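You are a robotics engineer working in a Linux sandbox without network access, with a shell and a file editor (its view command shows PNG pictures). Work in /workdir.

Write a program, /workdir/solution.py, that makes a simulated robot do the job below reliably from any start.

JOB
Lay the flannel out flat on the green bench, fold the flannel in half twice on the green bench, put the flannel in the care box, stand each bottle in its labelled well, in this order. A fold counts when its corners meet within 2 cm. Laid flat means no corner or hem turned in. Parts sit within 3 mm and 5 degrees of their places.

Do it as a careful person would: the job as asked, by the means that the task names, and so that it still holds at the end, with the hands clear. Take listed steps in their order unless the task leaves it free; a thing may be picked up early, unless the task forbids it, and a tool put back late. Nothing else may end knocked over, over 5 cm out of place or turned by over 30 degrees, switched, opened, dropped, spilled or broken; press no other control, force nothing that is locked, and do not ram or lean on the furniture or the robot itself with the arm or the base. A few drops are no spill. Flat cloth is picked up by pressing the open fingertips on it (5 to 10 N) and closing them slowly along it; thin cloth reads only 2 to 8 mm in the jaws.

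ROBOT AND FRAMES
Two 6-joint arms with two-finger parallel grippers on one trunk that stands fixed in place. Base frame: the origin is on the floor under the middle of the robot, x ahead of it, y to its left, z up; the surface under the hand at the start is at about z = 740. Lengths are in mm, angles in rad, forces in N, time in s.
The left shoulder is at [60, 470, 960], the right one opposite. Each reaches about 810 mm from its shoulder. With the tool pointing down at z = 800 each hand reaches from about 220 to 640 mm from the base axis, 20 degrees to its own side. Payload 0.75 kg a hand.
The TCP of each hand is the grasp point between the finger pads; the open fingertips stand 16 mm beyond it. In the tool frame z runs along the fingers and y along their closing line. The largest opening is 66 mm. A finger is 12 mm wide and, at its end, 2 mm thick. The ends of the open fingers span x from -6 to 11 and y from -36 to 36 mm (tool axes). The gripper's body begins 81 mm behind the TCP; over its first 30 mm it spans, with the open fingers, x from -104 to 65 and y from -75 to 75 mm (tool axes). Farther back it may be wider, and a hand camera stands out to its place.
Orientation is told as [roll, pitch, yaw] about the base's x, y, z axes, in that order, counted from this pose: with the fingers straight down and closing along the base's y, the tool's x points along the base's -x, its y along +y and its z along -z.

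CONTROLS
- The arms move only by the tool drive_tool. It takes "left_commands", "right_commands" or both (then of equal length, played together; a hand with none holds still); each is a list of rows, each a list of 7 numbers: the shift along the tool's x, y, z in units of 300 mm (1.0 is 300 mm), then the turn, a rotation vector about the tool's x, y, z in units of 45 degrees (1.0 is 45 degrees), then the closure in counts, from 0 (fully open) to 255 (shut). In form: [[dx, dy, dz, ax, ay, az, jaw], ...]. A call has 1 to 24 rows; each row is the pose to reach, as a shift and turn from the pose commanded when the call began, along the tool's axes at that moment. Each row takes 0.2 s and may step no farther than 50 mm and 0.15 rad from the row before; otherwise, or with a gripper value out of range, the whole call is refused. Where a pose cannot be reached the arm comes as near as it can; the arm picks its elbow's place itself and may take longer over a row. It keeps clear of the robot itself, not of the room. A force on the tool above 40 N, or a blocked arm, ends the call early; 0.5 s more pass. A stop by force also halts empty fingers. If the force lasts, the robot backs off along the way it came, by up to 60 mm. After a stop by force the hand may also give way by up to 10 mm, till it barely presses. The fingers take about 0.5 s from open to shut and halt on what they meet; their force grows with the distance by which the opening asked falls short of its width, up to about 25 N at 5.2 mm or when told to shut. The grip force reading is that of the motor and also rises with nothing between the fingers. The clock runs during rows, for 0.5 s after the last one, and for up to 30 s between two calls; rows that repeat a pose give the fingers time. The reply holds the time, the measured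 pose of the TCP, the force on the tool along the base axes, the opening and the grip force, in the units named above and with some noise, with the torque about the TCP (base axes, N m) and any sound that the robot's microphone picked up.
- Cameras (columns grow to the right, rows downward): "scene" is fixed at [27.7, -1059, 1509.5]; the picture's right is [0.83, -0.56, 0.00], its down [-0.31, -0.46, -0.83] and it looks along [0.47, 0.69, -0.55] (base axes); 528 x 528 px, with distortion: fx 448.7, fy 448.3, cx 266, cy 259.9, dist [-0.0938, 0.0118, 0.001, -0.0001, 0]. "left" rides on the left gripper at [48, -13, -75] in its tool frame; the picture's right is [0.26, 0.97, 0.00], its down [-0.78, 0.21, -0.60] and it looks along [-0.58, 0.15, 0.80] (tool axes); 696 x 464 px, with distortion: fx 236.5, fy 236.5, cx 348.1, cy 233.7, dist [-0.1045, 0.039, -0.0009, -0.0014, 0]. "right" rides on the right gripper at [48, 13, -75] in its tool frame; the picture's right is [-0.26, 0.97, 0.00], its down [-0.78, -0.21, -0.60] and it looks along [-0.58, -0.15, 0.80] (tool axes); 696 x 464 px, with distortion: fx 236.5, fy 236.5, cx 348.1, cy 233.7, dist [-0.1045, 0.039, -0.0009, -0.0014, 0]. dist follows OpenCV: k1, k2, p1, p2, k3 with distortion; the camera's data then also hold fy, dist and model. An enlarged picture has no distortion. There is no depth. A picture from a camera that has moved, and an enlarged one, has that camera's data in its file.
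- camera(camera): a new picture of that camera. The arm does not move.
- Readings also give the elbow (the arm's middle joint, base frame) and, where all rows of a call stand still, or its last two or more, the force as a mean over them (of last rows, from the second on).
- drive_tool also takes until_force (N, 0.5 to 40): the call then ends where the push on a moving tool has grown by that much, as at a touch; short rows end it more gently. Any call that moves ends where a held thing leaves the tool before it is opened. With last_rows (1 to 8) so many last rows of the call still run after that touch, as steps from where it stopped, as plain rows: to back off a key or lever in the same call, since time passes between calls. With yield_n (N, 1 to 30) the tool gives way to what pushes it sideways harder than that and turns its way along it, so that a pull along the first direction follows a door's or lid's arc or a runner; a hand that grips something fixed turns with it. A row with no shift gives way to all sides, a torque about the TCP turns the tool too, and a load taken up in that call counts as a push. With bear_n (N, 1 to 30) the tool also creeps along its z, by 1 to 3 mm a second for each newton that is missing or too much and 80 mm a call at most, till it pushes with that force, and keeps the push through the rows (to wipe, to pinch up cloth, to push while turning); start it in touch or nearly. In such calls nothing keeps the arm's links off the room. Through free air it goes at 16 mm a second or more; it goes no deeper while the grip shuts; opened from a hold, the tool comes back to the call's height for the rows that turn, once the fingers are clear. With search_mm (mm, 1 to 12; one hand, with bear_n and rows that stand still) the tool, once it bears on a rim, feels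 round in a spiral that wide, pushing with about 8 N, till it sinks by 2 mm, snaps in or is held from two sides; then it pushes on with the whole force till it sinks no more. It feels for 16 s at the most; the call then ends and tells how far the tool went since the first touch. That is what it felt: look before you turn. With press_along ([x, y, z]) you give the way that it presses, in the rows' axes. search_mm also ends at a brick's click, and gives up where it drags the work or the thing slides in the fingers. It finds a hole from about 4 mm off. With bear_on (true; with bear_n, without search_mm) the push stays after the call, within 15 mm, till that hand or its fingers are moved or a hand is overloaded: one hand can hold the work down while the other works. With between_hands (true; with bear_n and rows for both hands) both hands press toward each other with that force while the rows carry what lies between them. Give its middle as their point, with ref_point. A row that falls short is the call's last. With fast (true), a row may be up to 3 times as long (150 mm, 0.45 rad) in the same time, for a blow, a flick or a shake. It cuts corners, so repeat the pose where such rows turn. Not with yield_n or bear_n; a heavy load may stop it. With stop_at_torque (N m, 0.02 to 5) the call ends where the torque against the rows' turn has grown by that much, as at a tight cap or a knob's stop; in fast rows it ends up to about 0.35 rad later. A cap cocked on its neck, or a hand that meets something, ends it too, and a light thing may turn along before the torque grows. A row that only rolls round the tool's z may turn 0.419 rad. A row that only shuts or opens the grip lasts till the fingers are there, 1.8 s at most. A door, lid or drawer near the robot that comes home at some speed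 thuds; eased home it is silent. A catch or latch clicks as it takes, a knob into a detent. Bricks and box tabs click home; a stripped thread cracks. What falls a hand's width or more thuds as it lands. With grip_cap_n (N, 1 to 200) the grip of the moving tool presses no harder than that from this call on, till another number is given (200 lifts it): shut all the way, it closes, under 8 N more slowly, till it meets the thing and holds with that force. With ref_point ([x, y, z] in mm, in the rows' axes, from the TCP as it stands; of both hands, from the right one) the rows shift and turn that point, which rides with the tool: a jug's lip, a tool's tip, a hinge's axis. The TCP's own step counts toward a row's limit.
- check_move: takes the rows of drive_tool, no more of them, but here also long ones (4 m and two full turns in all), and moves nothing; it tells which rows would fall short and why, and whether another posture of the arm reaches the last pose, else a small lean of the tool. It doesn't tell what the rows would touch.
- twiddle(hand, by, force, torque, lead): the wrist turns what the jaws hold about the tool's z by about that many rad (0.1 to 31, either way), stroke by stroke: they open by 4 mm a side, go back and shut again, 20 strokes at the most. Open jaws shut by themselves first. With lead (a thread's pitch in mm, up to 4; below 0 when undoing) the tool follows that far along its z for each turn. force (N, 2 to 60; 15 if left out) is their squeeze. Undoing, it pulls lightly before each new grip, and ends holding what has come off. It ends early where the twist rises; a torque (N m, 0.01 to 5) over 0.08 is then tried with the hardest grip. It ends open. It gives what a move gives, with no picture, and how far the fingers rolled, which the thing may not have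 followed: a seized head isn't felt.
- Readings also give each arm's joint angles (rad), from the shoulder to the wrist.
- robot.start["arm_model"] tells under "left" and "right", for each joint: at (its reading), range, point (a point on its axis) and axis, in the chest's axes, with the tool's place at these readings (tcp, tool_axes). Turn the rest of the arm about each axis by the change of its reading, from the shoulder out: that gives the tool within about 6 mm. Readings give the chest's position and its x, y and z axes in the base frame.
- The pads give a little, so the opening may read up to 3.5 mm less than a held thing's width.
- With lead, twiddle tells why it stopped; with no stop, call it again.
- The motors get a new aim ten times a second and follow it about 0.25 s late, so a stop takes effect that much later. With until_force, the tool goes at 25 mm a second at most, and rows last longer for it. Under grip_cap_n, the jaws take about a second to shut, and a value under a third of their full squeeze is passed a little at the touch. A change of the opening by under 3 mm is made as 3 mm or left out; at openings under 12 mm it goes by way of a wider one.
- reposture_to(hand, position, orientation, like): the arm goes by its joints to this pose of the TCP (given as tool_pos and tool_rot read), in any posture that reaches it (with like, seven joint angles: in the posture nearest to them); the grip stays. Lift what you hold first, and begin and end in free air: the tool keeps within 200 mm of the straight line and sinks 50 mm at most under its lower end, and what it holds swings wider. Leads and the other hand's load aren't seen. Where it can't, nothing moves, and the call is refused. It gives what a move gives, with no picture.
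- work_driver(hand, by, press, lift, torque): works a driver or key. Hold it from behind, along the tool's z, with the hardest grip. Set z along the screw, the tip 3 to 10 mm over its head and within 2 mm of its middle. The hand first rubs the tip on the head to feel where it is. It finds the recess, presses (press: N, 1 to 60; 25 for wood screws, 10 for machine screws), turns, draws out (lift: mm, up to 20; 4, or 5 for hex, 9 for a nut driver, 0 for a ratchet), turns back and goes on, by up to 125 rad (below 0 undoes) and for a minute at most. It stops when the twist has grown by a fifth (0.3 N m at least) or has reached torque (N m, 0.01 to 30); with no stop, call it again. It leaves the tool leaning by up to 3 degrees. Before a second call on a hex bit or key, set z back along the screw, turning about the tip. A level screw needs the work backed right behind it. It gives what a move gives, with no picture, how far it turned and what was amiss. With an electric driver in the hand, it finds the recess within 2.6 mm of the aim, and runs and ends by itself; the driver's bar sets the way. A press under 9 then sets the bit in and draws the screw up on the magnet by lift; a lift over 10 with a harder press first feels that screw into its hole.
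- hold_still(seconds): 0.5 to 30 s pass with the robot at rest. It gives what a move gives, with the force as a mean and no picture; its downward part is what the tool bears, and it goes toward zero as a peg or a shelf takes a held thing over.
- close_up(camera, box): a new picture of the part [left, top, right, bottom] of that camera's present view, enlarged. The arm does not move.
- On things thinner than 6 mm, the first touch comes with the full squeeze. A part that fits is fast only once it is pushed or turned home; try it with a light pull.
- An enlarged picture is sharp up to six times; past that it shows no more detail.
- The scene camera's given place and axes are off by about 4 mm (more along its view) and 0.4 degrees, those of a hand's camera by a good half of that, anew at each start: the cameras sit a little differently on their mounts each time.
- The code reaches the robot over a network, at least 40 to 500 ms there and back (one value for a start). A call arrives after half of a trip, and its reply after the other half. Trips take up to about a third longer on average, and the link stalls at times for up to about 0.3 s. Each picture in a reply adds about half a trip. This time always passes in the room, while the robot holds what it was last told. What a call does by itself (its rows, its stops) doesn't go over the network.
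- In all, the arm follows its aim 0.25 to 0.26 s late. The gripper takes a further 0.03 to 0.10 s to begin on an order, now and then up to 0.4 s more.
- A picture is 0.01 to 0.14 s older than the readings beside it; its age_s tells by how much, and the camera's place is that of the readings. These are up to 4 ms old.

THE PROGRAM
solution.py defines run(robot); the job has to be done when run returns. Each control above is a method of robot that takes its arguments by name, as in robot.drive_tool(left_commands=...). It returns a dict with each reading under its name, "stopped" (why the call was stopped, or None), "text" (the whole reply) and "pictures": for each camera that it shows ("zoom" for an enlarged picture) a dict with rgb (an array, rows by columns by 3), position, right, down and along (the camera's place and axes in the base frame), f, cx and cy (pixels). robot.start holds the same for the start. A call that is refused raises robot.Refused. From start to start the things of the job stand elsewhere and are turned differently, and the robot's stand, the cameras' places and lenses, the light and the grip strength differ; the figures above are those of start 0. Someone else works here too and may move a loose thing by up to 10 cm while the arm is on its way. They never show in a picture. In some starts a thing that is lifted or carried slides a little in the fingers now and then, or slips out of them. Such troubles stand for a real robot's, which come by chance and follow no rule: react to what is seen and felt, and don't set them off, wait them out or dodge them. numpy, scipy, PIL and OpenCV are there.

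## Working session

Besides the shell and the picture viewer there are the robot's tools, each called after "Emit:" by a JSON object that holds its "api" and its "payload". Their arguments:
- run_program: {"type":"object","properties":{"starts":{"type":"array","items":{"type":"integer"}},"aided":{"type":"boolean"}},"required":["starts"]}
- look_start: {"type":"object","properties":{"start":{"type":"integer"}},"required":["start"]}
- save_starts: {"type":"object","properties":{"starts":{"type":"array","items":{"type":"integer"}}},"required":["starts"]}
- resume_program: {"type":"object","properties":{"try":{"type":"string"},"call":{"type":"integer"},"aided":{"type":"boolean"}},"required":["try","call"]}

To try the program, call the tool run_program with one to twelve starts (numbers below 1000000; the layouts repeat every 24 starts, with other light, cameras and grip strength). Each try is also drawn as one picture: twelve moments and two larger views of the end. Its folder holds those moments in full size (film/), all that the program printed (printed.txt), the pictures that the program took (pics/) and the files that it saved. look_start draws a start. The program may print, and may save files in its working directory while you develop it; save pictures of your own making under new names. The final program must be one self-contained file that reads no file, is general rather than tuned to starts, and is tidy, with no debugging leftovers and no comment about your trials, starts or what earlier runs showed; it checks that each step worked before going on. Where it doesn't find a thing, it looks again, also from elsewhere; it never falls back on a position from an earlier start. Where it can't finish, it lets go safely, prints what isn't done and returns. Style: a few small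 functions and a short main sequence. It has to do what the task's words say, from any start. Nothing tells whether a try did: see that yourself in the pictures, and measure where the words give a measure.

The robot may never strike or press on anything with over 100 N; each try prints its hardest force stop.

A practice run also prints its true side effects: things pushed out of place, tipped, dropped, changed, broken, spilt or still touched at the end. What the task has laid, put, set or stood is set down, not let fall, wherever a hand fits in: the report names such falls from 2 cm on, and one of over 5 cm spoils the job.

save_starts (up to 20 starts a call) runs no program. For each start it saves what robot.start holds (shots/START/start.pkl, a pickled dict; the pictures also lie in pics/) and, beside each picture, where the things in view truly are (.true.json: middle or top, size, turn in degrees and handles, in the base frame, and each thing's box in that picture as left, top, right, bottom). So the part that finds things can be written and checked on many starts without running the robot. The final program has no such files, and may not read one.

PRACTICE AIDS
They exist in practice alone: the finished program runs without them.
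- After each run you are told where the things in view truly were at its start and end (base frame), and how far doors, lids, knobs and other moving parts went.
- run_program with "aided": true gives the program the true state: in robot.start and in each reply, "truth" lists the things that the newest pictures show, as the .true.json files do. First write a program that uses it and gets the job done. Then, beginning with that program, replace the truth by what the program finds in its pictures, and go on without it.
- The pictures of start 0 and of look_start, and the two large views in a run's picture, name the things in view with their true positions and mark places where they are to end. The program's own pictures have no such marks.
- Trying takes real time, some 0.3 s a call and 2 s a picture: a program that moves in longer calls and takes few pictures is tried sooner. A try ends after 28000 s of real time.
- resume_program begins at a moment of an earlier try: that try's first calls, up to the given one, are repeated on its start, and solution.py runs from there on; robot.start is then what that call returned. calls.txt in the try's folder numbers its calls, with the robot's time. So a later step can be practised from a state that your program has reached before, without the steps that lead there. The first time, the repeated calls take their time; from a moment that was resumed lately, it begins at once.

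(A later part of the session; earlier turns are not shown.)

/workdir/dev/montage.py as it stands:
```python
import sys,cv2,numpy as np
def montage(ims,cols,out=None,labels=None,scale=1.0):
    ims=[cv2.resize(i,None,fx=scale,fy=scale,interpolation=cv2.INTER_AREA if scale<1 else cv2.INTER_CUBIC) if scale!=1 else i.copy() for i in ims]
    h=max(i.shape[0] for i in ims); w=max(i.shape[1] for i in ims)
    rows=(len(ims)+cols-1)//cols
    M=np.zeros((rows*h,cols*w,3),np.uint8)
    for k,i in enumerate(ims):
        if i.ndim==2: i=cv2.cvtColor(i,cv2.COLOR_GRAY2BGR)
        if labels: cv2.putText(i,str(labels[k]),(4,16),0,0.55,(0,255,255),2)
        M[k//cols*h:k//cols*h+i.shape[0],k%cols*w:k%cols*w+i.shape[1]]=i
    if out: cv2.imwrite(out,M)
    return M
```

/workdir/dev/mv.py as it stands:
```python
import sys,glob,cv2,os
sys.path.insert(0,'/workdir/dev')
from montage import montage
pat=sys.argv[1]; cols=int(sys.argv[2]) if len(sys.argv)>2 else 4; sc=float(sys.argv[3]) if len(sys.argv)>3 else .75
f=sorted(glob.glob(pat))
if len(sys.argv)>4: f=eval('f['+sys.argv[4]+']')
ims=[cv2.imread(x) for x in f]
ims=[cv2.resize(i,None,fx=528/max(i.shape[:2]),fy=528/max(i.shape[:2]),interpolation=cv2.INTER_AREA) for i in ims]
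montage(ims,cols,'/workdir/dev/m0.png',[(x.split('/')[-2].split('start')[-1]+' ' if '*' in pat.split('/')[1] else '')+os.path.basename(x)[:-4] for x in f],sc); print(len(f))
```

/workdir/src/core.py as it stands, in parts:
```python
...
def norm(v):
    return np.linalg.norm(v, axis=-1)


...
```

```bash
cd /workdir && cat src/dbg.py; sed -n '300,330p' runs/110_start100/calls.txt | cut -c1-200; tail -40 runs/110_start100/log.txt | cut -c1-200; cat runs/110_start100/printed.txt | cut -c1-400
```

```text
# ================= development aids
import pickle, time, traceback, re
np.set_printoptions(precision=1, suppress=True, linewidth=220, legacy='1.25')
X,Y,Z0=AHEAD,LEFT,STILL
class Spy:
    def __init__(s, robot):
        s.r=robot; s.start=robot.start; s.Refused=robot.Refused; s.n=0; s.truth={}; s.t0=time.time(); s.clock=0; s.note(robot.start)
    def note(s, r):
        s.last=r
        for t in r.get('truth') or []:
            s.truth.setdefault(t['name'],{}).update(t)
        if 'clock' in r: s.clock=r['clock']
    def __getattr__(s, name):
        f=getattr(s.r,name)
        def call(**k):
            r=f(**k); s.n+=1; s.note(r)
            for h in HANDS:
                j=r.get(h+'_joint angles')
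                if j and name=='drive_tool' and h+'_commands' in k and (abs(j[4])>1.9 or abs(j[5])<.12 or j[5]<0 or abs(j[6])>2.8): say('WRIST',h,j,r[h+'_tool_pos'])
            if name=='reposture_to': say('REPOSTURE',k['hand'],r[k['hand']+'_joint angles'])
            if r.get('stopped'): say('STOP', r['stopped'][:130])
            if name=='drive_tool':
                t=' | '.join(l for l in r['text'].split('\n') if not re.match(r'^(clock|left_|right_|chest)',l) and l.strip())
                if not r.get('stopped') and re.search('short|near|reach|limit|thud|sound|slid|slip|felt|sank',t): say('TEXT',t[:260])
            return r
        return call
SPY=RIG=None
def say(*a):
    with open('log.txt','a') as f: print(f'[{SPY.n} t={SPY.clock:.0f} r={time.time()-SPY.t0:.0f}]',*a,file=f)
def dump(view,name):
    im=view.rgb if hasattr(view,'rgb') else view
    cv2.imwrite(f'v{SPY.n:03d}_{name}.jpg',np.clip(im,0,255).astype(np.uint8)[...,::-1],[1,92])
def keep(name,*things):
    def small(t):
        if isinstance(t,View):
            t=copy.copy(t); t.rgb=np.clip(t.rgb,0,255).astype(np.uint8); return dict(t.__dict__)
        if isinstance(t,(list,tuple)): return [small(u) for u in t]
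        return t
    pickle.dump([small(things),copy.deepcopy(SPY.truth)],open(f'k{SPY.n:03d}_{name}.pkl','wb'))
def aided(): return 'flannel' in SPY.truth
def own(): return np.array(SPY.truth['flannel']['own_corners']) if aided() else np.zeros((4,3))
def told():
    t=SPY.truth.get('flannel'); return f"{np.array(t['own_corners']).astype(int).tolist()} open {t['lies_open']} top {t['top_z']}" if t else ''
def meet():
    c=own(); return np.sort(norm(c[:,None]-c)[np.triu_indices(4,1)]).round().astype(int).tolist()
def snap(rig,name,point=None,radius=260):
    if point is None: point=vec(*SPY.truth['flannel']['centre']) if aided() else vec(430,80,760)
    v=rig.look_at(point,radius); dump(v,name); say(name,told(),meet()); return v
def gaps(rig): return [rig.opening(h) for h in HANDS]
def state(rig,h,tag):
    r=rig.reading; say(tag,h,'tip',rig.tip(h),'tilt %.0f'%np.degrees(tilt_of(rig.pose(h)[1])),'gap',r[h+'_finger_gap'],'F',r[h+'_ft_force'])
def cal_text(rig): return 'CAL='+repr(dict(error={k:np.round(v,5).tolist() for k,v in rig.error.items()},bench=np.round(rig.bench,2).tolist(),box=np.round(rig.box,4).tolist()))
def cal_load(rig,c):
    rig.error={k:np.array(v) for k,v in c['error'].items()}; rig.bench=np.array(c['bench']); rig.box=np.array(c['box'])
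def begin(robot):
    global SPY,RIG
    SPY=Spy(robot); RIG=Rig(SPY); return RIG
def setup(robot):
    rig=begin(robot); park(rig); find_bench(rig)
    for h in HANDS: calibrate(rig,h)
    say(cal_text(rig)); return rig
def wrap(name,after=None,before=None):
    f=globals().get(name)
    if f is None: return
    def g(*a,**k):
        if before: before(*a,**k)
        r=f(*a,**k)
        if after: after(r,*a,**k)
        return r
    globals()[name]=g
_ti=Trouble.__init__
def _t(s,*a): _ti(s,*a); say('TROUBLE',*a)
Trouble.__init__=_t
_si=Sheet.__init__
def _s(s,rig,views,*a,**k): s.views=views; _si(s,rig,views,*a,**k)
Sheet.__init__=_s
def plan_view(sheet,half=230):
    "rectified views side by side with the outline"
    g=grid(sheet.middle,half,1,1); out=[]
    best=max(sheet.views,key=lambda v:is_orange(v.from_above(g),v.gain).mean()-2*(v.from_above(g).max(-1)<45).mean()+.03*(v.camera=='scene'))
    im=np.clip(best.from_above(g),0,255).astype(np.uint8)[::-1,::-1].copy()
    px=lambda p:(int(half-(p[1]-sheet.middle[1])),int(half-(p[0]-sheet.middle[0])))
    for p in sheet.outline[::3]: cv2.circle(im,px(p),0,(255,255,255))
    for p in own(): cv2.circle(im,px(p),4,(0,0,255),1)
    return im,px
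def _survey(s,rig,*a):
    keep('survey',s.views,rig.bench); c=s.corners()
    say('survey area %.0f'%s.area,'short',shortfalls(s).round(),'miss',s.missing(c).round(),'bulk',[round(s.bulk(p),2) for p in c],told())
    im,px=plan_view(s)
    for p,o,sc in s.tips(): cv2.putText(im,'%.1f'%sc,px(p+o*14+Y*12),0,.45,(255,255,0),1)
    dump(im,'survey')
wrap('survey',_survey)
_pair=lambda r,s,*a,**k: say('pair',r and [(t[0][:2].round().tolist(),'true' if norm((own()-t[0])[:,:2]).min()<14 else 'no','deep' if t[2].any() else 'end',round(tilt_of(t[3]),2),'c%d'%norm((own()-t[0])[:,:2]).argmin()) for t in r.values()])
wrap('choose_pair',_pair); wrap('hem_pair',_pair)
wrap('pinch',lambda r,rig,poses,gap,*a: say('pinch',r,gap,[(h[0],p[0][:2].round().tolist(),rig.opening(h),'d',int(norm((own()-p[0])[:,:2]).min())) for h,p in poses.items()]))
wrap('stretch',lambda r,rig,p: say('stretched to',int(span(rig)),gaps(rig),rig.reading['left_ft_force'],rig.reading['right_ft_force']),lambda rig,p: say('stretch from',int(span(rig))))
wrap('put_down',None,lambda rig: say('put_down',gaps(rig)))
wrap('trail',None,lambda rig,h: say('trail',h)); wrap('fetch',None,lambda rig,s,st: say('fetch',s.middle,st))
wrap('draw_near',lambda r,rig,s: r is s or say('drawn'))
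wrap('lay',None,lambda rig,s,turn_over: say('lay flip' if turn_over else 'lay'))
wrap('sweep',None,lambda rig,c,w,*a: say('mend',c[:2],w[:2]))
def tb(name): return np.array(SPY.truth.get(name+' bottle',{}).get('centre',[0,0,0]))
def _fb(r,view,name,guess,whole=True):
    say('fit',name,'err',(r[0]-tb(name))[:2],'moved',(r[0]-guess)[:2],'contrast %.2f'%r[1],whole)
    if r[1]<.55:
        u=view.project(r[0]+10*UP).astype(int); x,y=np.clip(u[0]-150,0,396),np.clip(u[1]-150,0,164); im=view.rgb.copy()
        for p in view.project(np.array([r[0]+BOTTLES[name][0]*toward(a) for a in np.arange(0,6.28,.3)])): cv2.circle(im,tuple(p.round().astype(int)),0,(0,255,255))
        dump(im[y:y+300,x:x+300],'held')
wrap('fit_bottle',_fb)
wrap('find_bottles',lambda r,rig,n: say('bottles',{k:(v[:2].round().tolist(),int(norm((v-tb(k))[:2]))) for k,v in r.items()}))
wrap('find_box',lambda r,rig: say('box',np.round(rig.box[:2],1),round(rig.box[2],3),SPY.truth.get('care box',{}).get('top')))
def _fw(r,view,box,name):
    say('well',name,((r[0]-at_height(box,0))@turn(UP*box[2])),'clear %.2f'%r[1])
    im=view.from_above(grid(r[0],60,.4,STRIP))[::-1,::-1].copy(); cv2.circle(im,(150,150),int((BOTTLES[name][0]+.8)/.4),(255,0,0),1); dump(im,'well')
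wrap('find_well',_fw)
wrap('pick',lambda r,rig,n,*a: say('picked',n,'held',rig.held,'tilt %.2f'%tilt_of(rig.gripped),'gap',rig.opening('right')))
wrap('lower',lambda r,rig,p,f,a: say('lowered to %.1f'%r,'off',(held_foot(rig)-p)[:2],rig.reading['right_ft_force']))
wrap('seated',lambda r,rig: say('seated',list(r)))

def _snap(name,radius=200): return lambda r,rig,*a: (snap(rig,name,None,radius),say('gaps',gaps(rig)))
wrap('first_fold',_snap('fold1')); wrap('second_fold',_snap('fold2',130)); wrap('turn_round',_snap('turned',130)); wrap('put_in_box',_snap('boxed',150))
wrap('clamp',lambda r,rig,h,*a: say('clamp',h,rig.opening(h)))
wrap('take_end',_snap('end_taken'))
wrap('unevenness',lambda r,stack,size:(say('neat',r,sides(stack.corners())-np.tile(size,2)/2,meet()),keep('neat',stack.views,RIG.bench,RIG.box,size),dump(stack.views[-1],'neat')))
wrap('flatten',lambda r,rig: snap(rig,'FLAT'))
wrap('take_fold',_snap('taken',130))
wrap('get_bearings',lambda r,rig: say(cal_text(rig)))
def _sp(r,view,corner,outward):
    c=own(); say('gap %.0f'%r,view.camera,'true %.0f 2d %.0f z'%(norm(c[:,None]-c).max(),norm((c[:,None]-c)[...,:2]).max()),(c[:,2]-TOP).round().astype(int).tolist(),(c-c.mean(0))[:,:2].round().astype(int).tolist())
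    dump(view,'corner'); keep('corner',[view],outward,corner)
wrap('spread',_sp)
300 556.9 s close_up
301 559.8 s drive_tool
302 560.2 s camera
303 560.8 s close_up
304 563.6 s drive_tool
305 564.0 s camera
306 565.5 s drive_tool
307 565.9 s camera
308 567.3 s drive_tool
309 569.0 s drive_tool
310 570.1 s drive_tool
311 571.2 s drive_tool
312 572.4 s drive_tool
313 573.5 s drive_tool
314 574.6 s drive_tool
315 577.4 s drive_tool
316 577.8 s camera
317 580.7 s drive_tool
318 582.7 s drive_tool
319 584.8 s drive_tool
320 586.9 s drive_tool
321 587.3 s camera
322 588.0 s close_up
323 588.8 s close_up
324 590.7 s drive_tool
325 591.1 s camera
326 591.8 s close_up
327 593.9 s drive_tool
328 594.4 s camera
329 595.0 s close_up
330 597.7 s drive_tool
[305 t=564 r=895] fit oil err [-5.   1.2] moved [-3.1  1.5] contrast 0.89 True
[307 t=566 r=897] fit oil err [-4.7  1.3] moved [0.2 0.1] contrast 0.95 True
[316 t=577 r=904] fit oil err [-4.2  1. ] moved [0.5 1.7] contrast 0.76 False
[316 t=577 r=904] picked oil held [-3.5  1.3 35.1] tilt 0.01 gap 25.9
[317 t=581 r=906] STOP stopped in row 6 (right hand): the held thing left the tool; the commanded pose is now the measured one
[317 t=581 r=906] TROUBLE stopped in row 6 (right hand): the held thing left the tool; the commanded pose is now the measured one
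[322 t=587 r=911] box [ 365.  -343.3] 0.0 [368.0, -344.0, 744.0]
[323 t=587 r=912] seated []
[341 t=610 r=932] bottles {'oil': ([564.0, -421.0], 14), 'polish': ([630.0, -529.0], 3)}
[344 t=613 r=935] well oil [  57.5 -130.8   26. ] clear 0.62
[346 t=617 r=938] fit oil err [2.9 7.7] moved [16.7  3. ] contrast 0.30 True
[346 t=617 r=938] TROUBLE the oil bottle is no longer where it was
[351 t=624 r=942] box [ 365.  -343.2] 0.001 [368.0, -344.0, 744.0]
[352 t=624 r=943] seated []
[370 t=646 r=964] bottles {'oil': ([564.0, -421.0], 14), 'polish': ([630.0, -529.0], 3)}
[373 t=649 r=966] well oil [  57.5 -131.3   26. ] clear 0.62
[375 t=653 r=969] fit oil err [2.8 7.9] moved [16.6  3.2] contrast 0.29 True
[375 t=653 r=969] TROUBLE the oil bottle is no longer where it was
[380 t=660 r=973] box [ 365.2 -343.1] -0.001 [368.0, -344.0, 744.0]
[381 t=660 r=974] seated []
[399 t=682 r=993] bottles {'oil': ([564.0, -421.0], 14), 'polish': ([630.0, -529.0], 3)}
[402 t=686 r=995] well oil [  57.7 -131.2   26. ] clear 0.61
[404 t=690 r=997] fit oil err [3.  7.6] moved [16.8  3. ] contrast 0.30 True
[404 t=690 r=997] TROUBLE the oil bottle is no longer where it was
[409 t=696 r=1002] box [ 365.2 -343.1] -0.0 [368.0, -344.0, 744.0]
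[410 t=696 r=1003] seated []
[428 t=719 r=1020] bottles {'polish': ([630.0, -529.0], 3)}
[431 t=722 r=1023] well polish [ -52.3 -131.2   26. ] clear 0.62
[433 t=726 r=1026] fit polish err [-5.   1.3] moved [-5.1  4.6] contrast 0.98 True
[435 t=728 r=1027] fit polish err [-4.4  1.3] moved [ 0.6 -0. ] contrast 0.99 True
[441 t=737 r=1032] fit polish err [-4.5  1.2] moved [-0.1  0.9] contrast 1.00 False
[441 t=737 r=1032] picked polish held [ 3.9  0.5 47.7] tilt 0.07 gap 34.8
[444 t=742 r=1036] well polish [ -52.3 -131.2   26. ] clear 0.67
[463 t=765 r=1052] lowered to 4.0 off [-1.2  0.3] [-3.9, 0.3, 10.7]
[468 t=772 r=1058] box [ 365.  -343.2] -0.0 [368.0, -344.0, 744.0]
[469 t=772 r=1059] well polish [  62.5 -130.1   26. ] clear 0.22
[469 t=772 r=1059] seated ['polish']
[487 t=794 r=1077] bottles {}
[487 t=794 r=1077] TROUBLE not every bottle is seen standing in its well
[489 t=797 r=1078] end [[306, -253, 747], [308, -247, 745], [310, -247, 765], [311, -240, 764]] open 0.26 top 770.0 [7, 7, 19, 20, 20, 22]
```

```bash
cd /workdir && grep -H "STOP.*held thing" runs/*/log.txt | cut -c1-110 | tail -30; echo; for d in runs/110_*; do echo $d; grep -E "\] fold2|unpressed|\] gap " $d/log.txt | sed -E 's/ open.*top [0-9.]+//; s/ t=[0-9]+ r=[0-9]+//' | cut -c1-130; done
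```

```text
runs/067_start28/log.txt:[228 t=426 r=793] STOP stopped in row 21 (right hand): the held thing left the tool; 
runs/067_start33/log.txt:[122 t=209 r=299] STOP stopped in row 20 (right hand): the held thing left the tool; 
runs/067_start33/log.txt:[157 t=296 r=549] STOP stopped in row 20 (left hand): the held thing left the tool; t
runs/067_start33/log.txt:[177 t=347 r=652] STOP stopped in row 11 (left hand): the held thing left the tool; t
runs/067_start41/log.txt:[313 t=573 r=1340] STOP stopped in row 20 (right hand): the held thing left the tool;
runs/082_start28/log.txt:[103 t=147 r=128] STOP stopped in row 17 (left hand): the held thing left the tool; t
runs/082_start33/log.txt:[357 t=716 r=1133] STOP stopped in row 1 (left hand): the held thing left the tool; t
runs/082_start36/log.txt:[323 t=626 r=870] STOP stopped in row 20 (right hand): the held thing left the tool; 
runs/087_start33/log.txt:[75 t=115 r=83] STOP stopped in row 6 (right hand): the held thing left the tool; the
runs/087_start36/log.txt:[216 t=389 r=497] STOP stopped in row 4 (right hand): the held thing left the tool; t
runs/087_start45/log.txt:[287 t=465 r=704] STOP stopped in row 21 (left hand): the held thing left the tool; t
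runs/094_start49/log.txt:[260 t=406 r=655] STOP stopped in row 14 (right hand): the held thing left the tool; 
runs/094_start51/log.txt:[301 t=511 r=773] STOP stopped in row 21 (right hand): the held thing left the tool; 
runs/094_start63/log.txt:[225 t=359 r=551] STOP stopped in row 21 (right hand): the held thing left the tool; 
runs/094_start65/log.txt:[178 t=282 r=449] STOP stopped in row 21 (right hand): the held thing left the tool; 
runs/101_start72/log.txt:[264 t=486 r=973] STOP stopped in row 20 (right hand): the held thing left the tool; 
runs/101_start73/log.txt:[259 t=457 r=855] STOP stopped in row 14 (right hand): the held thing left the tool; 
runs/101_start74/log.txt:[113 t=167 r=244] STOP stopped in row 4 (left hand): the held thing left the tool; th
runs/101_start80/log.txt:[76 t=92 r=73] STOP stopped in row 4 (right hand): the held thing left the tool; the 
runs/105_start86/log.txt:[214 t=357 r=634] STOP stopped in row 4 (left hand): the held thing left the tool; th
runs/105_start92/log.txt:[263 t=410 r=812] STOP stopped in row 9 (right hand): the held thing left the tool; t
runs/105_start93/log.txt:[501 t=868 r=1674] STOP stopped in row 17 (left hand): the held thing left the tool; 
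runs/105_start95/log.txt:[307 t=557 r=842] STOP stopped in row 21 (right hand): the held thing left the tool; 
runs/110_start100/log.txt:[317 t=581 r=906] STOP stopped in row 6 (right hand): the held thing left the tool; 
runs/110_start103/log.txt:[303 t=565 r=967] STOP stopped in row 4 (right hand): the held thing left the tool; 
runs/110_start103/log.txt:[641 t=1254 r=2208] STOP stopped in row 18 (left hand): the held thing left the tool
runs/110_start104/log.txt:[495 t=789 r=1387] STOP stopped in row 8 (left hand): the held thing left the tool; 
runs/110_start96/log.txt:[139 t=201 r=351] STOP stopped in row 21 (left hand): the held thing left the tool; t
runs/110_start98/log.txt:[271 t=486 r=810] STOP stopped in row 14 (right hand): the held thing left the tool; 
runs/110_start98/log.txt:[706 t=1341 r=2127] STOP stopped in row 19 (right hand): the held thing left the tool

runs/110_start100
[229] fold2 [[455, 61, 742], [452, 56, 741], [450, 46, 750], [450, 38, 741]] [6, 12, 14, 18, 18, 24]
[247] unpressed [ 2.  1. 10.  1.] [5, 12, 15, 18, 20, 24]
[254] gap 11 left true 26 2d 26 z [2, 1, 6, 1] [[-2, -12], [0, -8], [0, 5], [0, 14]]
[289] gap 13 right true 22 2d 14 z [7, 5, 25, 24] [[-3, -6], [-1, 0], [1, 0], [2, 7]]
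runs/110_start101
[438] fold2 [[449, 74, 752], [450, 82, 743], [450, 81, 741], [449, 87, 759]] [2, 12, 13, 15, 17, 19]
[456] unpressed [13.  3.  1. 20.] [2, 12, 13, 13, 18, 20]
[467] gap 16 left true 14 2d 14 z [10, 3, 1, 10] [[-2, 6], [-2, 0], [-2, 0], [4, -6]]
[502] gap 25 right true 21 2d 21 z [16, 7, 5, 14] [[-2, 7], [0, 3], [0, 3], [2, -14]]
runs/110_start102
[200] fold2 [[430, 79, 745], [438, 83, 743], [441, 81, 741], [434, 83, 747]] [4, 6, 6, 9, 9, 12]
[215] unpressed [5. 3. 1. 6.] [4, 6, 6, 10, 10, 13]
[222] gap 11 left true 14 2d 13 z [5, 3, 2, 6] [[7, 3], [-2, -2], [-6, 0], [2, -1]]
[257] gap 11 right true 16 2d 15 z [10, 7, 5, 11] [[8, 4], [-4, -2], [-6, -2], [2, -2]]
runs/110_start103
[234] fold2 [[453, 88, 775], [449, 69, 742], [455, 70, 744], [447, 75, 750]] [6, 10, 11, 29, 36, 38]
[247] unpressed [35.  3.  4.  8.] [5, 7, 8, 29, 35, 36]
[254] gap 15 left true 25 2d 15 z [21, 1, 1, 5] [[0, -8], [4, 6], [0, 4], [-4, -2]]
[288] gap 23 right true 23 2d 16 z [22, 5, 6, 9] [[-4, -10], [5, 4], [2, 4], [-3, 2]]
[514] fold2 [[451, 83, 764], [446, 70, 751], [454, 65, 752], [448, 86, 750]] [9, 15, 16, 19, 22, 22]
[533] unpressed [21.  7.  8. 10.] [8, 12, 16, 19, 20, 21]
[540] gap 21 left true 20 2d 20 z [18, 6, 8, 9] [[0, -7], [2, 6], [-6, 9], [5, -8]]
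runs/110_start104
[433] fold2 [[421, 40, 741], [426, 45, 745], [414, 30, 743], [416, 52, 754]] [8, 12, 15, 18, 19, 25]
[451] unpressed [ 1.  4.  6. 15.] [7, 13, 15, 18, 18, 21]
[458] gap 24 left true 22 2d 21 z [1, 4, 7, 13] [[-2, 0], [-5, -5], [3, 13], [4, -8]]
[782] fold2 [[452, 77, 756], [459, 86, 741], [459, 84, 742], [448, 75, 755]] [2, 5, 17, 19, 19, 21]
[796] unpressed [18.  1.  2. 16.] [2, 5, 19, 20, 20, 22]
[803] gap 13 left true 21 2d 17 z [14, 1, 2, 13] [[2, 5], [-4, -7], [-4, -5], [6, 7]]
[840] gap 8 right true 17 2d 6 z [21, 5, 7, 21] [[0, 0], [-2, -2], [-1, 0], [3, 2]]
runs/110_start105
[257] fold2 [[459, 72, 748], [465, 76, 744], [462, 75, 743], [464, 79, 749]] [3, 6, 7, 7, 8, 9]
[271] unpressed [7. 3. 2. 8.] [2, 6, 7, 7, 7, 8]
[278] gap 10 left true 8 2d 8 z [7, 3, 1, 8] [[2, 4], [-1, 0], [0, 0], [-2, -3]]
[316] gap 12 right true 11 2d 10 z [11, 6, 5, 12] [[1, 4], [0, 2], [0, 0], [0, -6]]
runs/110_start106
[471] fold2 [[452, 50, 741], [452, 54, 751], [458, 50, 757], [462, 54, 757]] [6, 9, 11, 12, 17, 19]
[490] unpressed [ 1. 10. 16. 16.] [5, 9, 9, 10, 16, 17]
[497] gap 8 left true 15 2d 8 z [1, 8, 13, 13] [[4, 1], [2, -2], [-2, 3], [-4, -1]]
[535] gap 16 right true 20 2d 8 z [5, 15, 20, 23] [[2, 2], [3, 0], [-2, 2], [-4, -4]]
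runs/110_start107
[208] fold2 [[448, 70, 742], [436, 64, 744], [449, 70, 762], [446, 61, 743]] [9, 10, 14, 20, 21, 23]
[222] unpressed [ 2.  3. 21.  1.] [9, 9, 11, 19, 21, 22]
[229] gap 13 left true 18 2d 12 z [2, 3, 17, 2] [[-2, -4], [7, 2], [-4, -3], [-1, 5]]
[263] gap 13 right true 18 2d 15 z [8, 8, 18, 9] [[0, -2], [6, 4], [-6, -5], [-2, 4]]
runs/110_start96
[179] fold2 [[440, 54, 742], [444, 54, 741], [430, 47, 753], [430, 43, 742]] [4, 12, 15, 16, 18, 20]
[193] unpressed [ 2.  1. 13.  2.] [4, 12, 14, 17, 18, 21]
[200] gap 19 left true 19 2d 18 z [2, 1, 8, 2] [[-4, -5], [-8, -6], [6, 4], [4, 7]]
[377] fold2 [[454, 71, 750], [448, 76, 741], [452, 70, 747], [448, 68, 749]] [4, 5, 7, 9, 11, 12]
[391] unpressed [10.  1.  6.  9.] [5, 5, 6, 9, 11, 12]
[398] gap 6 left true 11 2d 8 z [9, 1, 5, 8] [[-4, 0], [3, -4], [-1, 1], [1, 3]]
[434] gap 11 right true 13 2d 10 z [14, 5, 11, 13] [[-5, -4], [4, 0], [1, 2], [-1, 2]]
runs/110_start97
[205] fold2 [[444, 66, 745], [450, 66, 742], [448, 65, 741], [441, 75, 746]] [2, 6, 7, 10, 13, 13]
[219] unpressed [5. 2. 1. 6.] [2, 6, 7, 9, 12, 13]
[226] gap 14 left true 11 2d 10 z [5, 2, 1, 6] [[2, 2], [-4, 1], [-2, 2], [4, -5]]
[418] fold2 [[445, 71, 744], [446, 75, 751], [442, 68, 744], [442, 79, 744]] [4, 8, 9, 9, 11, 11]
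[432] unpressed [ 5. 13.  6.  6.] [3, 8, 9, 9, 10, 11]
[439] gap 11 left true 10 2d 10 z [4, 9, 6, 4] [[0, 1], [-2, -2], [0, 5], [2, -5]]
[480] gap 17 right true 13 2d 13 z [7, 15, 11, 8] [[2, 1], [-4, -7], [0, 5], [2, 0]]
runs/110_start98
[200] fold2 [[449, 61, 742], [444, 58, 741], [462, 56, 742], [459, 51, 741]] [6, 6, 14, 14, 17, 18]
[218] unpressed [2. 1. 5. 1.] [5, 6, 16, 17, 18, 20]
[225] gap 6 left true 21 2d 21 z [2, 1, 4, 1] [[6, -4], [10, -1], [-10, 1], [-6, 5]]
[450] fold2 [[446, 68, 744], [445, 70, 752], [435, 51, 747], [448, 75, 745]] [7, 8, 9, 20, 22, 27]
[464] unpressed [ 3. 11. 10.  5.] [7, 8, 9, 18, 20, 24]
[471] gap 22 left true 24 2d 24 z [3, 9, 7, 5] [[1, -3], [-3, -4], [2, 15], [-1, -9]]
[654] fold2 [[449, 71, 741], [454, 79, 745], [453, 61, 744], [453, 78, 741]] [4, 8, 10, 11, 17, 18]
[668] unpressed [1. 5. 3. 1.] [5, 7, 10, 12, 16, 17]
[675] gap 19 left true 17 2d 17 z [1, 5, 2, 1] [[4, 1], [-2, -6], [-4, 11], [0, -5]]
runs/110_start99
[301] fold2 [[457, 74, 749], [455, 75, 741], [458, 79, 742], [456, 70, 743]] [5, 5, 7, 8, 9, 9]
[317] unpressed [10.  1.  2.  3.] [5, 6, 8, 9, 10, 10]
[324] gap 7 left true 9 2d 9 z [9, 1, 2, 3] [[-2, 0], [2, 0], [0, -4], [-1, 5]]
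[366] gap 13 right true 16 2d 11 z [17, 5, 7, 10] [[-5, -6], [3, 2], [3, 0], [-1, 4]]
```

```bash
cd /workdir && cat > dev/bz.py <<'E'
import glob,re,ast,numpy as np,sys
for b in sys.argv[1:]:
  for d in sorted(glob.glob(f'runs/{b}_*')):
    box=None; last=None
    for l in open(d+'/log.txt'):
        m=re.search(r'\] box \[(.*?)\] (\S+) (\[.*\])',l)
        if m: box=ast.literal_eval(m.group(3)); yaw=float(m.group(2))
        m=re.search(r'\] (turned|taken|boxed) (\[\[.*?\]\])',l)
        if m:
            c=np.array(ast.literal_eval(m.group(2)))
            if m.group(1)=='turned': last=c
            if m.group(1)=='boxed' and box:
                r=c-np.array([box[0],box[1],744]); dd=np.linalg.norm(c[:,None]-c,axis=-1).max()
                print(d[5:],'bench z',(last[:,2]-740).tolist(),'3d %.0f'%np.linalg.norm(last[:,None]-last,axis=-1).max(),'| box x',int(r[:,0].mean()),'y',r[:,1].astype(int).tolist(),'z',r[:,2].astype(int).tolist(),'3d %.0f'%dd)
E
python3 dev/bz.py 094 101 105 110; python3 dev/mv.py "runs/110_*/v*_boxed.jpg" 4 0.7
```

```text
094_start49 bench z [1, 4, 17, 16] 3d 35 | box x -73 y [92, 104, 64, 87] z [1, 13, 12, 17] 3d 46
094_start51 bench z [28, 10, 7, 13] 3d 37 | box x -57 y [65, 97, 71, 72] z [13, 11, 9, 16] 3d 38
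094_start55 bench z [10, 1, 3, 5] 3d 12 | box x -76 y [69, 79, 81, 80] z [11, 1, 3, 6] 3d 15
094_start58 bench z [24, 1, 2, 18] 3d 25 | box x -78 y [70, 74, 77, 72] z [17, 1, 2, 17] 3d 21
094_start63 bench z [7, 3, 5, 5] 3d 65 | box x -38 y [81, 89, 75, 61] z [5, 2, 5, 5] 3d 59
094_start65 bench z [6, 6, 1, 11] 3d 10 | box x -77 y [74, 72, 70, 67] z [7, 5, 1, 12] 3d 12
094_start70 bench z [4, 3, 20, 5] 3d 31 | box x -65 y [101, 99, 66, 81] z [11, 9, 11, 6] 3d 36
101_start72 bench z [2, 2, 1, 4] 3d 19 | box x -90 y [58, 60, 60, 47] z [4, 3, 1, 5] 3d 16
101_start73 bench z [5, 2, 1, 6] 3d 10 | box x -84 y [68, 77, 79, 58] z [4, 2, 1, 6] 3d 22
101_start73 bench z [6, 1, 11, 3] 3d 22 | box x -81 y [80, 82, 64, 70] z [6, 1, 8, 2] 3d 29
101_start75 bench z [18, 6, 8, 15] 3d 15 | box x -80 y [67, 75, 78, 71] z [18, 5, 7, 15] 3d 16
101_start76 bench z [6, 3, 1, 7] 3d 9 | box x -74 y [67, 68, 69, 63] z [9, 3, 1, 10] 3d 11
101_start77 bench z [4, 1, 10, 6] 3d 16 | box x -60 y [98, 100, 82, 86] z [6, 4, 10, 7] 3d 21
101_start78 bench z [4, 1, 22, 16] 3d 26 | box x -70 y [84, 85, 68, 81] z [4, 1, 19, 16] 3d 25
101_start80 bench z [1, 2, 7, 10] 3d 12 | box x -62 y [89, 92, 93, 86] z [1, 3, 5, 8] 3d 9
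101_start82 bench z [13, 13, 2, 15] 3d 21 | box x -83 y [72, 74, 74, 61] z [14, 12, 1, 12] 3d 23
101_start83 bench z [5, 1, 12, 7] 3d 17 | box x -46 y [98, 100, 84, 95] z [5, 3, 9, 5] 3d 25
110_start100 bench z [2, 1, 10, 1] 3d 24 | box x -59 y [91, 97, 97, 104] z [3, 1, 21, 20] 3d 22
110_start101 bench z [13, 3, 1, 20] 3d 20 | box x -72 y [78, 74, 74, 57] z [12, 3, 1, 10] 3d 21
110_start102 bench z [5, 3, 1, 6] 3d 13 | box x -77 y [79, 73, 73, 73] z [6, 3, 1, 7] 3d 16
110_start103 bench z [35, 3, 4, 8] 3d 36 | box x -71 y [64, 77, 78, 75] z [18, 1, 2, 5] 3d 23
110_start104 bench z [18, 1, 2, 16] 3d 22 | box x -79 y [73, 72, 73, 76] z [17, 1, 3, 17] 3d 17
110_start105 bench z [7, 3, 2, 8] 3d 8 | box x -67 y [79, 78, 76, 69] z [7, 2, 1, 8] 3d 11
110_start106 bench z [1, 10, 16, 16] 3d 17 | box x -72 y [85, 83, 85, 79] z [1, 11, 16, 19] 3d 20
110_start107 bench z [2, 3, 21, 1] 3d 22 | box x -71 y [85, 91, 82, 91] z [4, 4, 14, 5] 3d 18
110_start96 bench z [10, 1, 6, 9] 3d 12 | box x -75 y [78, 82, 83, 83] z [10, 1, 7, 9] 3d 13
110_start97 bench z [5, 2, 1, 6] 3d 13 | box x -87 y [98, 99, 98, 64] z [8, 3, 1, 8] 3d 35
110_start97 bench z [5, 13, 6, 6] 3d 11 | box x -74 y [77, 69, 81, 76] z [3, 11, 7, 4] 3d 13
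110_start98 bench z [2, 1, 5, 1] 3d 20 | box x -62 y [89, 93, 89, 93] z [2, 1, 6, 1] 3d 23
110_start99 bench z [10, 1, 2, 3] 3d 10 | box x -66 y [73, 80, 78, 83] z [13, 1, 3, 6] 3d 16
13
```

View /workdir/dev/m0.png

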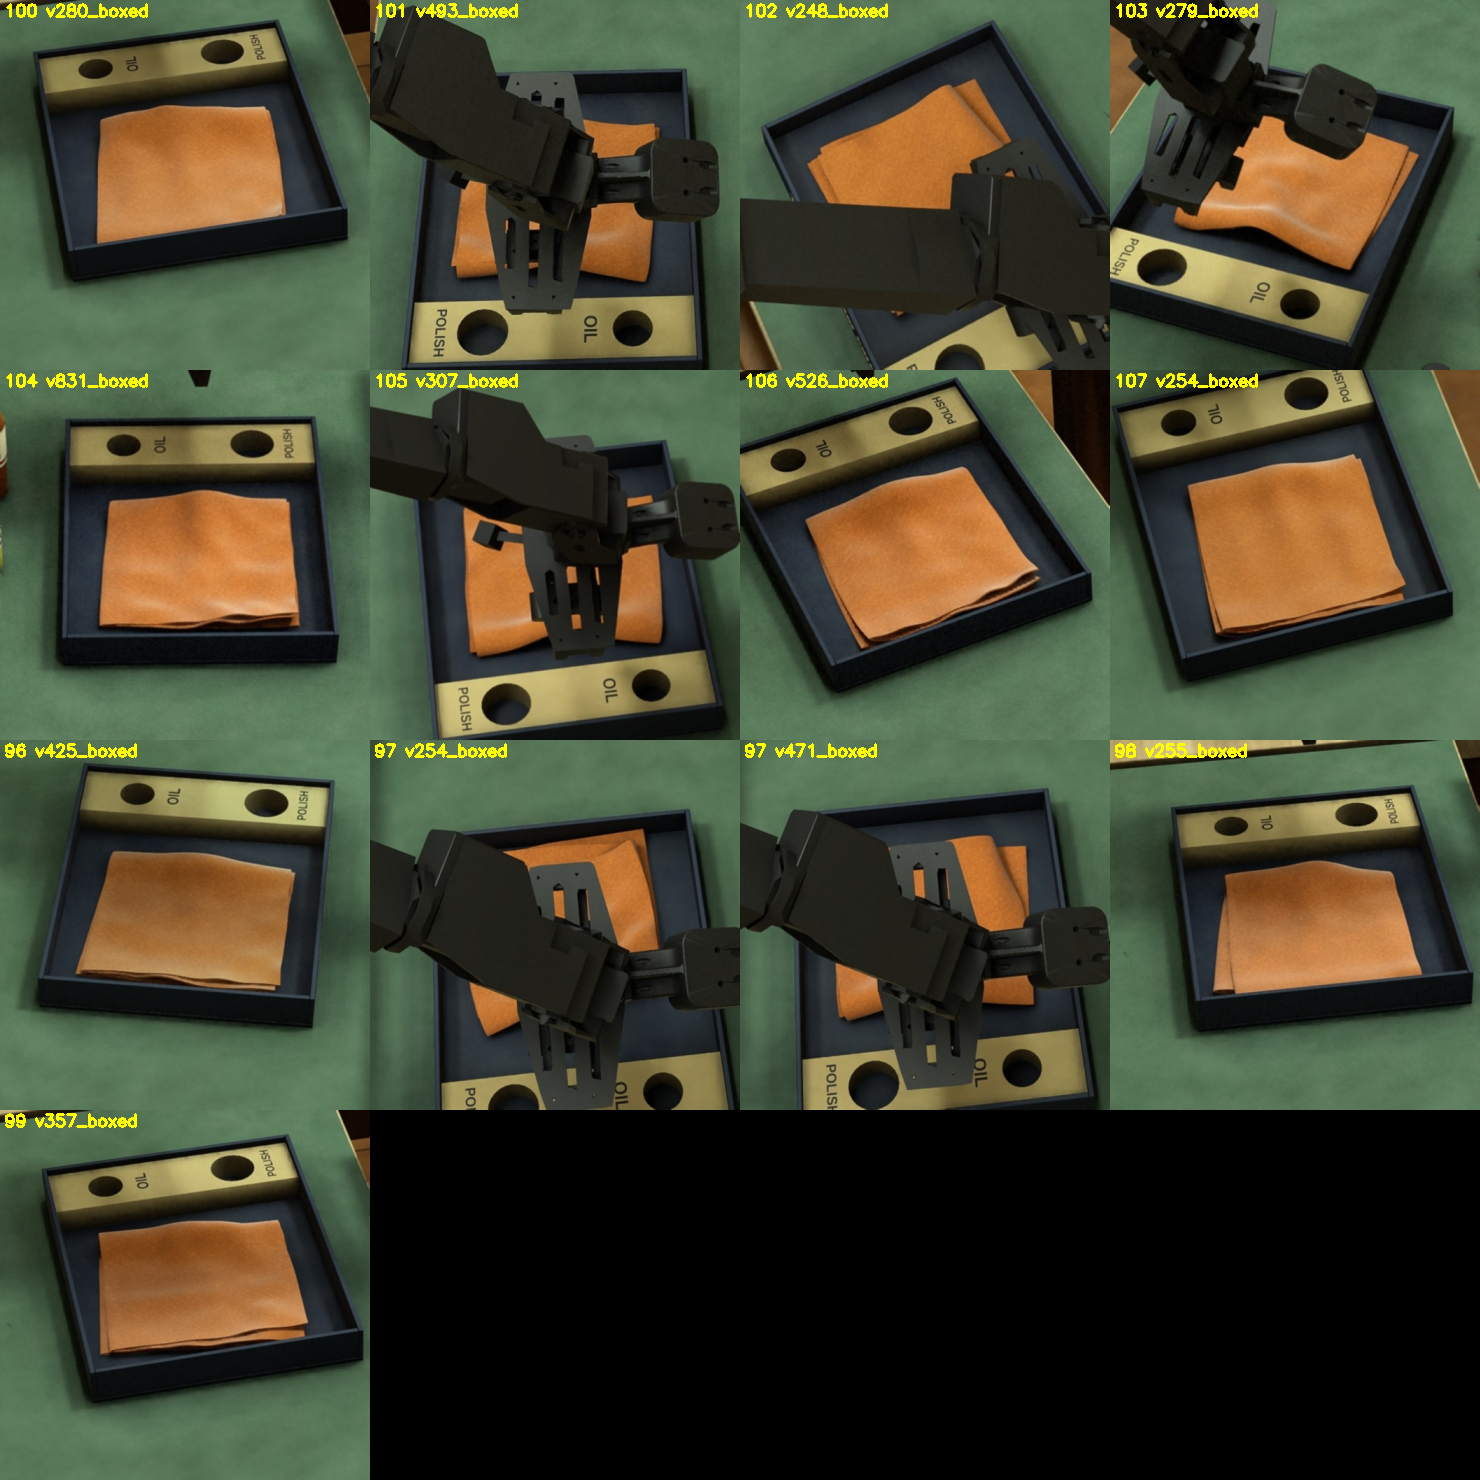

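```bash
cd /workdir && cat dev/fe.py; python3 dev/fe.py 110; grep -hE "\] neat" runs/110_*/log.txt | sed -E 's/ t=[0-9]+ r=[0-9]+//' | cut -c1-120; cat dev/gl.py; cat dev/cal.py; ls dev/g*.py | tail -3
```

```text
import sys,glob,re,ast,numpy as np
for d in sorted(sum((glob.glob(f'/workdir/runs/{b}_*') for b in sys.argv[1:]),[])):
    o=[]
    for l in open(d+'/log.txt'):
        m=re.search(r'\] (FLAT|fold1|end_taken|fold2|boxed) (\[\[.*\]\])',l)
        if not m: continue
        c=np.array(ast.literal_eval(m[2]))
        if m[1]=='FLAT' or not o and m[1]!='FLAT':
            e=c-c.mean(0); idx=np.argsort(np.arctan2(e[:,1],e[:,0])) if m[1]=='FLAT' else None  # NR FR FL NL
            if idx is None: break
            q=c[idx]; o.append('\n   flat '+str(np.linalg.norm(np.roll(q,-1,0)-q,axis=1).round().astype(int).tolist())); continue
        q=c[idx][:,:2]
        if m[1] in('fold1','end_taken'): o.append(f"{m[1][:5]} R{(q[1]-q[0]).tolist()} L{(q[2]-q[3]).tolist()}")
        else: o.append(f"{m[1]} {(q-q[:2].mean(0)).round().astype(int).tolist()} ={np.linalg.norm(c[:,None]-c,axis=-1).max():.0f}")
    if o: print(d[-11:],*o)
10_start100 
   flat [292, 309, 288, 309] fold1 R[6, 4] L[6, 7] end_t R[6, 4] L[5, 1] fold2 [[-2, -2], [2, 2], [-4, -20], [-4, -12]] =24 boxed [[1, 3], [-1, -3], [4, 10], [3, 3]] =22
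10_start101 
   flat [304, 288, 312, 291] fold1 R[2, 6] L[3, 1] end_t R[2, 6] L[7, 1] fold2 [[0, 0], [0, 0], [-1, -8], [-1, 6]] =19 boxed [[0, 0], [0, 0], [-1, 4], [3, -17]] =21
10_start102 
   flat [307, 290, 314, 296] fold1 R[-4, 1] L[6, -6] end_t R[-4, 1] L[2, -1] fold2 [[2, -1], [-2, 1], [-10, -3], [-6, 1]] =12 boxed [[-2, 0], [2, 0], [12, 6], [8, 0]] =16
10_start103 
   flat [311, 289, 302, 285] fold1 R[8, 2] L[0, 2] end_t R[8, 2] L[9, -22] fold2 [[-3, 0], [3, 0], [-5, 6], [1, 18]] =38 boxed [[2, 0], [-2, 0], [-6, -2], [-8, -14]] =23 
   flat [307, 286, 307, 289] fold1 R[10, -6] L[-3, -6] end_t R[10, -5] L[6, -33] fold2 [[-4, 2], [4, -2], [-2, 18], [1, 16]] =22
10_start104 
   flat [293, 300, 291, 308] fold1 R[4, 6] L[3, -2] end_t R[5, 6] L[4, -6] fold2 [[-2, -2], [2, 2], [-10, -12], [-8, 10]] =25 
   flat [311, 283, 304, 286] fold1 R[0, -1] L[2, -6] end_t R[0, -1] L[0, -8] fold2 [[0, 1], [0, -1], [-11, -10], [-7, -8]] =21 boxed [[0, 0], [0, 0], [4, 4], [2, 0]] =17
10_start105 
   flat [313, 286, 313, 294] fold1 R[2, 1] L[5, -3] end_t R[3, 1] L[-2, -3] fold2 [[-2, 0], [2, 0], [-4, -4], [0, 4]] =9 boxed [[0, -1], [0, 1], [1, 2], [0, -8]] =11
10_start106 
   flat [282, 301, 290, 308] fold1 R[0, 6] L[7, -3] end_t R[0, 7] L[4, -9] fold2 [[0, -2], [0, 2], [6, -2], [10, 2]] =19 boxed [[0, 1], [0, -1], [-4, 1], [-6, -5]] =20
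10_start107 
   flat [280, 302, 290, 310] fold1 R[15, 6] L[4, 1] end_t R[16, 6] L[15, 1] fold2 [[-6, -3], [6, 3], [4, -6], [7, 3]] =23 boxed [[3, 3], [-3, -3], [-5, 3], [-9, -6]] =18
110_start96 
   flat [293, 311, 288, 308] fold1 R[-3, -2] L[5, 0] end_t R[-4, 0] L[7, -3] fold2 [[2, 0], [-2, 0], [-12, -11], [-12, -7]] =20 
   flat [309, 292, 305, 286] fold1 R[7, -10] L[3, -5] end_t R[5, -10] L[1, -5] fold2 [[-2, 3], [2, -3], [-2, -5], [4, -2]] =12 boxed [[2, 0], [-2, 0], [-4, 0], [-8, -4]] =13
110_start97 
   flat [307, 294, 310, 294] fold1 R[2, 1] L[1, -3] end_t R[2, 1] L[5, -3] fold2 [[-1, 0], [1, 0], [-5, 0], [-8, 10]] =13 boxed [[0, 0], [0, 0], [6, 0], [-2, -34]] =35 
   flat [301, 281, 310, 295] fold1 R[1, 12] L[0, -1] end_t R[0, 12] L[5, -4] fold2 [[2, -4], [-2, 4], [-2, -7], [2, 0]] =11 boxed [[0, 0], [0, 0], [-2, 4], [-6, -8]] =13
110_start98 
   flat [290, 314, 296, 307] fold1 R[8, 2] L[3, 1] end_t R[7, 2] L[4, -1] fold2 [[-2, -2], [2, 2], [12, -8], [16, -4]] =18 boxed [[2, 2], [-2, -2], [-18, 2], [-20, -2]] =23 
   flat [313, 280, 302, 291] fold1 R[1, 8] L[5, 5] end_t R[1, 8] L[6, 5] fold2 [[-1, -4], [1, 4], [-12, -20], [-2, -2]] =27 
   flat [308, 287, 300, 285] fold1 R[3, 7] L[18, 3] end_t R[3, 6] L[5, 4] fold2 [[-2, -4], [2, 4], [2, -14], [3, 4]] =18
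110_start99 
   flat [310, 285, 316, 293] fold1 R[3, 6] L[-1, 1] end_t R[2, 7] L[3, -2] fold2 [[-2, -2], [2, 2], [0, -7], [0, -3]] =9 boxed [[0, 1], [0, -1], [-4, 4], [-8, -6]] =16
[233] neat [7.8 7.5 0. ] [0.3 7.8 3.7 4.3] [6, 12, 14, 18, 18, 24]
[286] neat [ 6.6 11.1  0. ] [1.2 4.4 2.8 6.6] [7, 7, 19, 20, 20, 22]
[442] neat [4.8 5.3 0. ] [ 0.2  4.8  2.9 -1.5] [2, 12, 13, 15, 17, 19]
[499] neat [ 7.4  9.8 55. ] [-3.6  0.   1.2  7.4] [2, 10, 12, 19, 19, 21]
[204] neat [ 3.1  6.1 92. ] [-2.8  3.1  0.7 -1.8] [4, 6, 6, 9, 9, 12]
[254] neat [ 5.5 10.3  0. ] [-3.9  1.4 -0.   5.5] [4, 7, 8, 11, 13, 16]
[237] neat [1.1 6.  0. ] [ 1.1  0.5 -0.1 -0.1] [6, 10, 11, 29, 36, 38]
[285] neat [ 7.8 10.8  0. ] [-9.5  4.2  7.8  2.2] [3, 7, 9, 17, 22, 23]
[518] neat [ 6.  6. 43.] [-0.4  6.  -1.   2.2] [9, 15, 16, 19, 22, 22]
[437] neat [  7.7  10.7 133. ] [2.4 3.3 4.8 7.7] [8, 12, 15, 18, 19, 25]
[785] neat [4.8 6.7 0. ] [2.8 4.8 3.4 3.6] [2, 5, 17, 19, 19, 21]
[837] neat [ 6.5 10.7  0. ] [-3.2  5.7  4.9  6.5] [2, 4, 14, 15, 16, 17]
[261] neat [3.8 6.2 0. ] [ 0.2  3.8  1.3 -2. ] [3, 6, 7, 7, 8, 9]
[313] neat [4.6 9.9 0. ] [-3.9  1.8  1.9  4.6] [2, 5, 7, 10, 10, 11]
[475] neat [ 4.9 12.1  0. ] [4.9 0.1 2.3 2.4] [6, 9, 11, 12, 17, 19]
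[532] neat [ 8.3 10.5  0. ] [-4.7  1.6  8.3  2.4] [7, 7, 10, 11, 16, 20]
[212] neat [6.4 6.1 0. ] [1.7 2.8 6.4 0.1] [9, 10, 14, 20, 21, 23]
[260] neat [10.5  9.9  0. ] [ 0.2  3.5 10.5  1.6] [6, 8, 8, 12, 13, 18]
[183] neat [ 7.1 11.4  0. ] [6.2 7.1 4.5 2.6] [4, 12, 15, 16, 18, 20]
[381] neat [6.3 5.2 0. ] [6.3 3.4 3.7 1.7] [4, 5, 7, 9, 11, 12]
[431] neat [6.9 9.7 0. ] [0.3 3.6 6.9 4.5] [3, 6, 7, 8, 9, 13]
[209] neat [2.4 5.9 0. ] [-1.4 -0.2  2.4 -0.4] [2, 6, 7, 10, 13, 13]
[260] neat [ 19.4  11.7 165. ] [-5.6  2.8  5.7 19.4] [2, 8, 9, 35, 35, 35]
[422] neat [5.2 7.2 0. ] [-0.5 -2.6  5.2  1.5] [4, 8, 9, 9, 11, 11]
[477] neat [ 7.5 10.2  0. ] [-4.5  0.7  3.2  7.5] [1, 6, 6, 12, 13, 13]
[204] neat [12.5 19.9  0. ] [12.5  4.   0.9  3.9] [6, 6, 14, 14, 17, 18]
[261] neat [20.2 18.1  0. ] [-8.   5.4 20.2  3.9] [5, 7, 17, 19, 19, 23]
[454] neat [11.4 15.6  0. ] [ 2.  11.4  6.4  3.6] [7, 8, 9, 20, 22, 27]
[658] neat [11.9 16.6  5. ] [ 3.7 11.9  8.2  2.7] [4, 8, 10, 11, 17, 18]
[305] neat [3.4 8.5 0. ] [2.8 1.7 3.4 0.9] [5, 5, 7, 8, 9, 9]
[363] neat [ 9.8 10.8  0. ] [-3.8  2.8  9.8  2.3] [3, 7, 7, 13, 14, 16]
def hview(rig,h,p,name):
    "close oblique look by a hand, cropped round p"
    t,a=reaching(h,at_height(p,0),0,.35); rig.gap[h]=OPEN
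    rig.move({h:[(at_height(p,0)+95*unit(UP-a[:,2])-25*level(p-SHOULDER[h]),a)]}); v=rig.look(h); u=v.project(p).astype(int)
    x,y=np.clip(u[0]-90,0,516),np.clip(u[1]-90,0,284); dump(v.rgb[y:y+180,x:x+180],name); say(name,told())
def best_axes(h,p,yaw):
    return min([o for y in (yaw,yaw+math.pi,yaw-math.pi) for o in pinch_poses(h,p,y)],key=lambda o:o[0])[2]
def tips(rig,name,hands=HANDS):
    ims=[]
    for h in hands:
        u=rig.look(h).project(rig.tip(h)) if h not in TIPPX else TIPPX[h]; TIPPX[h]=u
        v=rig.look(h,[u[0]-120,u[1]-80,u[0]+120,u[1]+80]); ims.append(cv2.resize(v.rgb,(480,320))[::-1,::-1])
    dump(np.vstack(ims),name); say(name,told(),[rig.tip(h) for h in hands])
TIPPX={}
import sys,glob,json,os
out={}
for d in sorted(glob.glob('/workdir/runs/*')):
    try:
        l=[x for x in open(d+'/log.txt') if 'CAL=' in x][0]
        f=sorted(glob.glob(d+'/pics/*scene.json'))[0]
    except Exception: continue
    if int(os.path.basename(d)[:3])<int(sys.argv[1][-3:]) : continue
    out[tuple(round(x) for x in json.load(open(f))['position'])]=eval(l.split('CAL=')[1])
print('CALS=',repr(out))
print("""def resumed(robot):
    rig=begin(robot); cal_load(rig,CALS[min(CALS,key=lambda k:norm(rig.scene.position-k))]); return rig""")
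dev/g55.py
dev/g56.py
dev/gl.py
```

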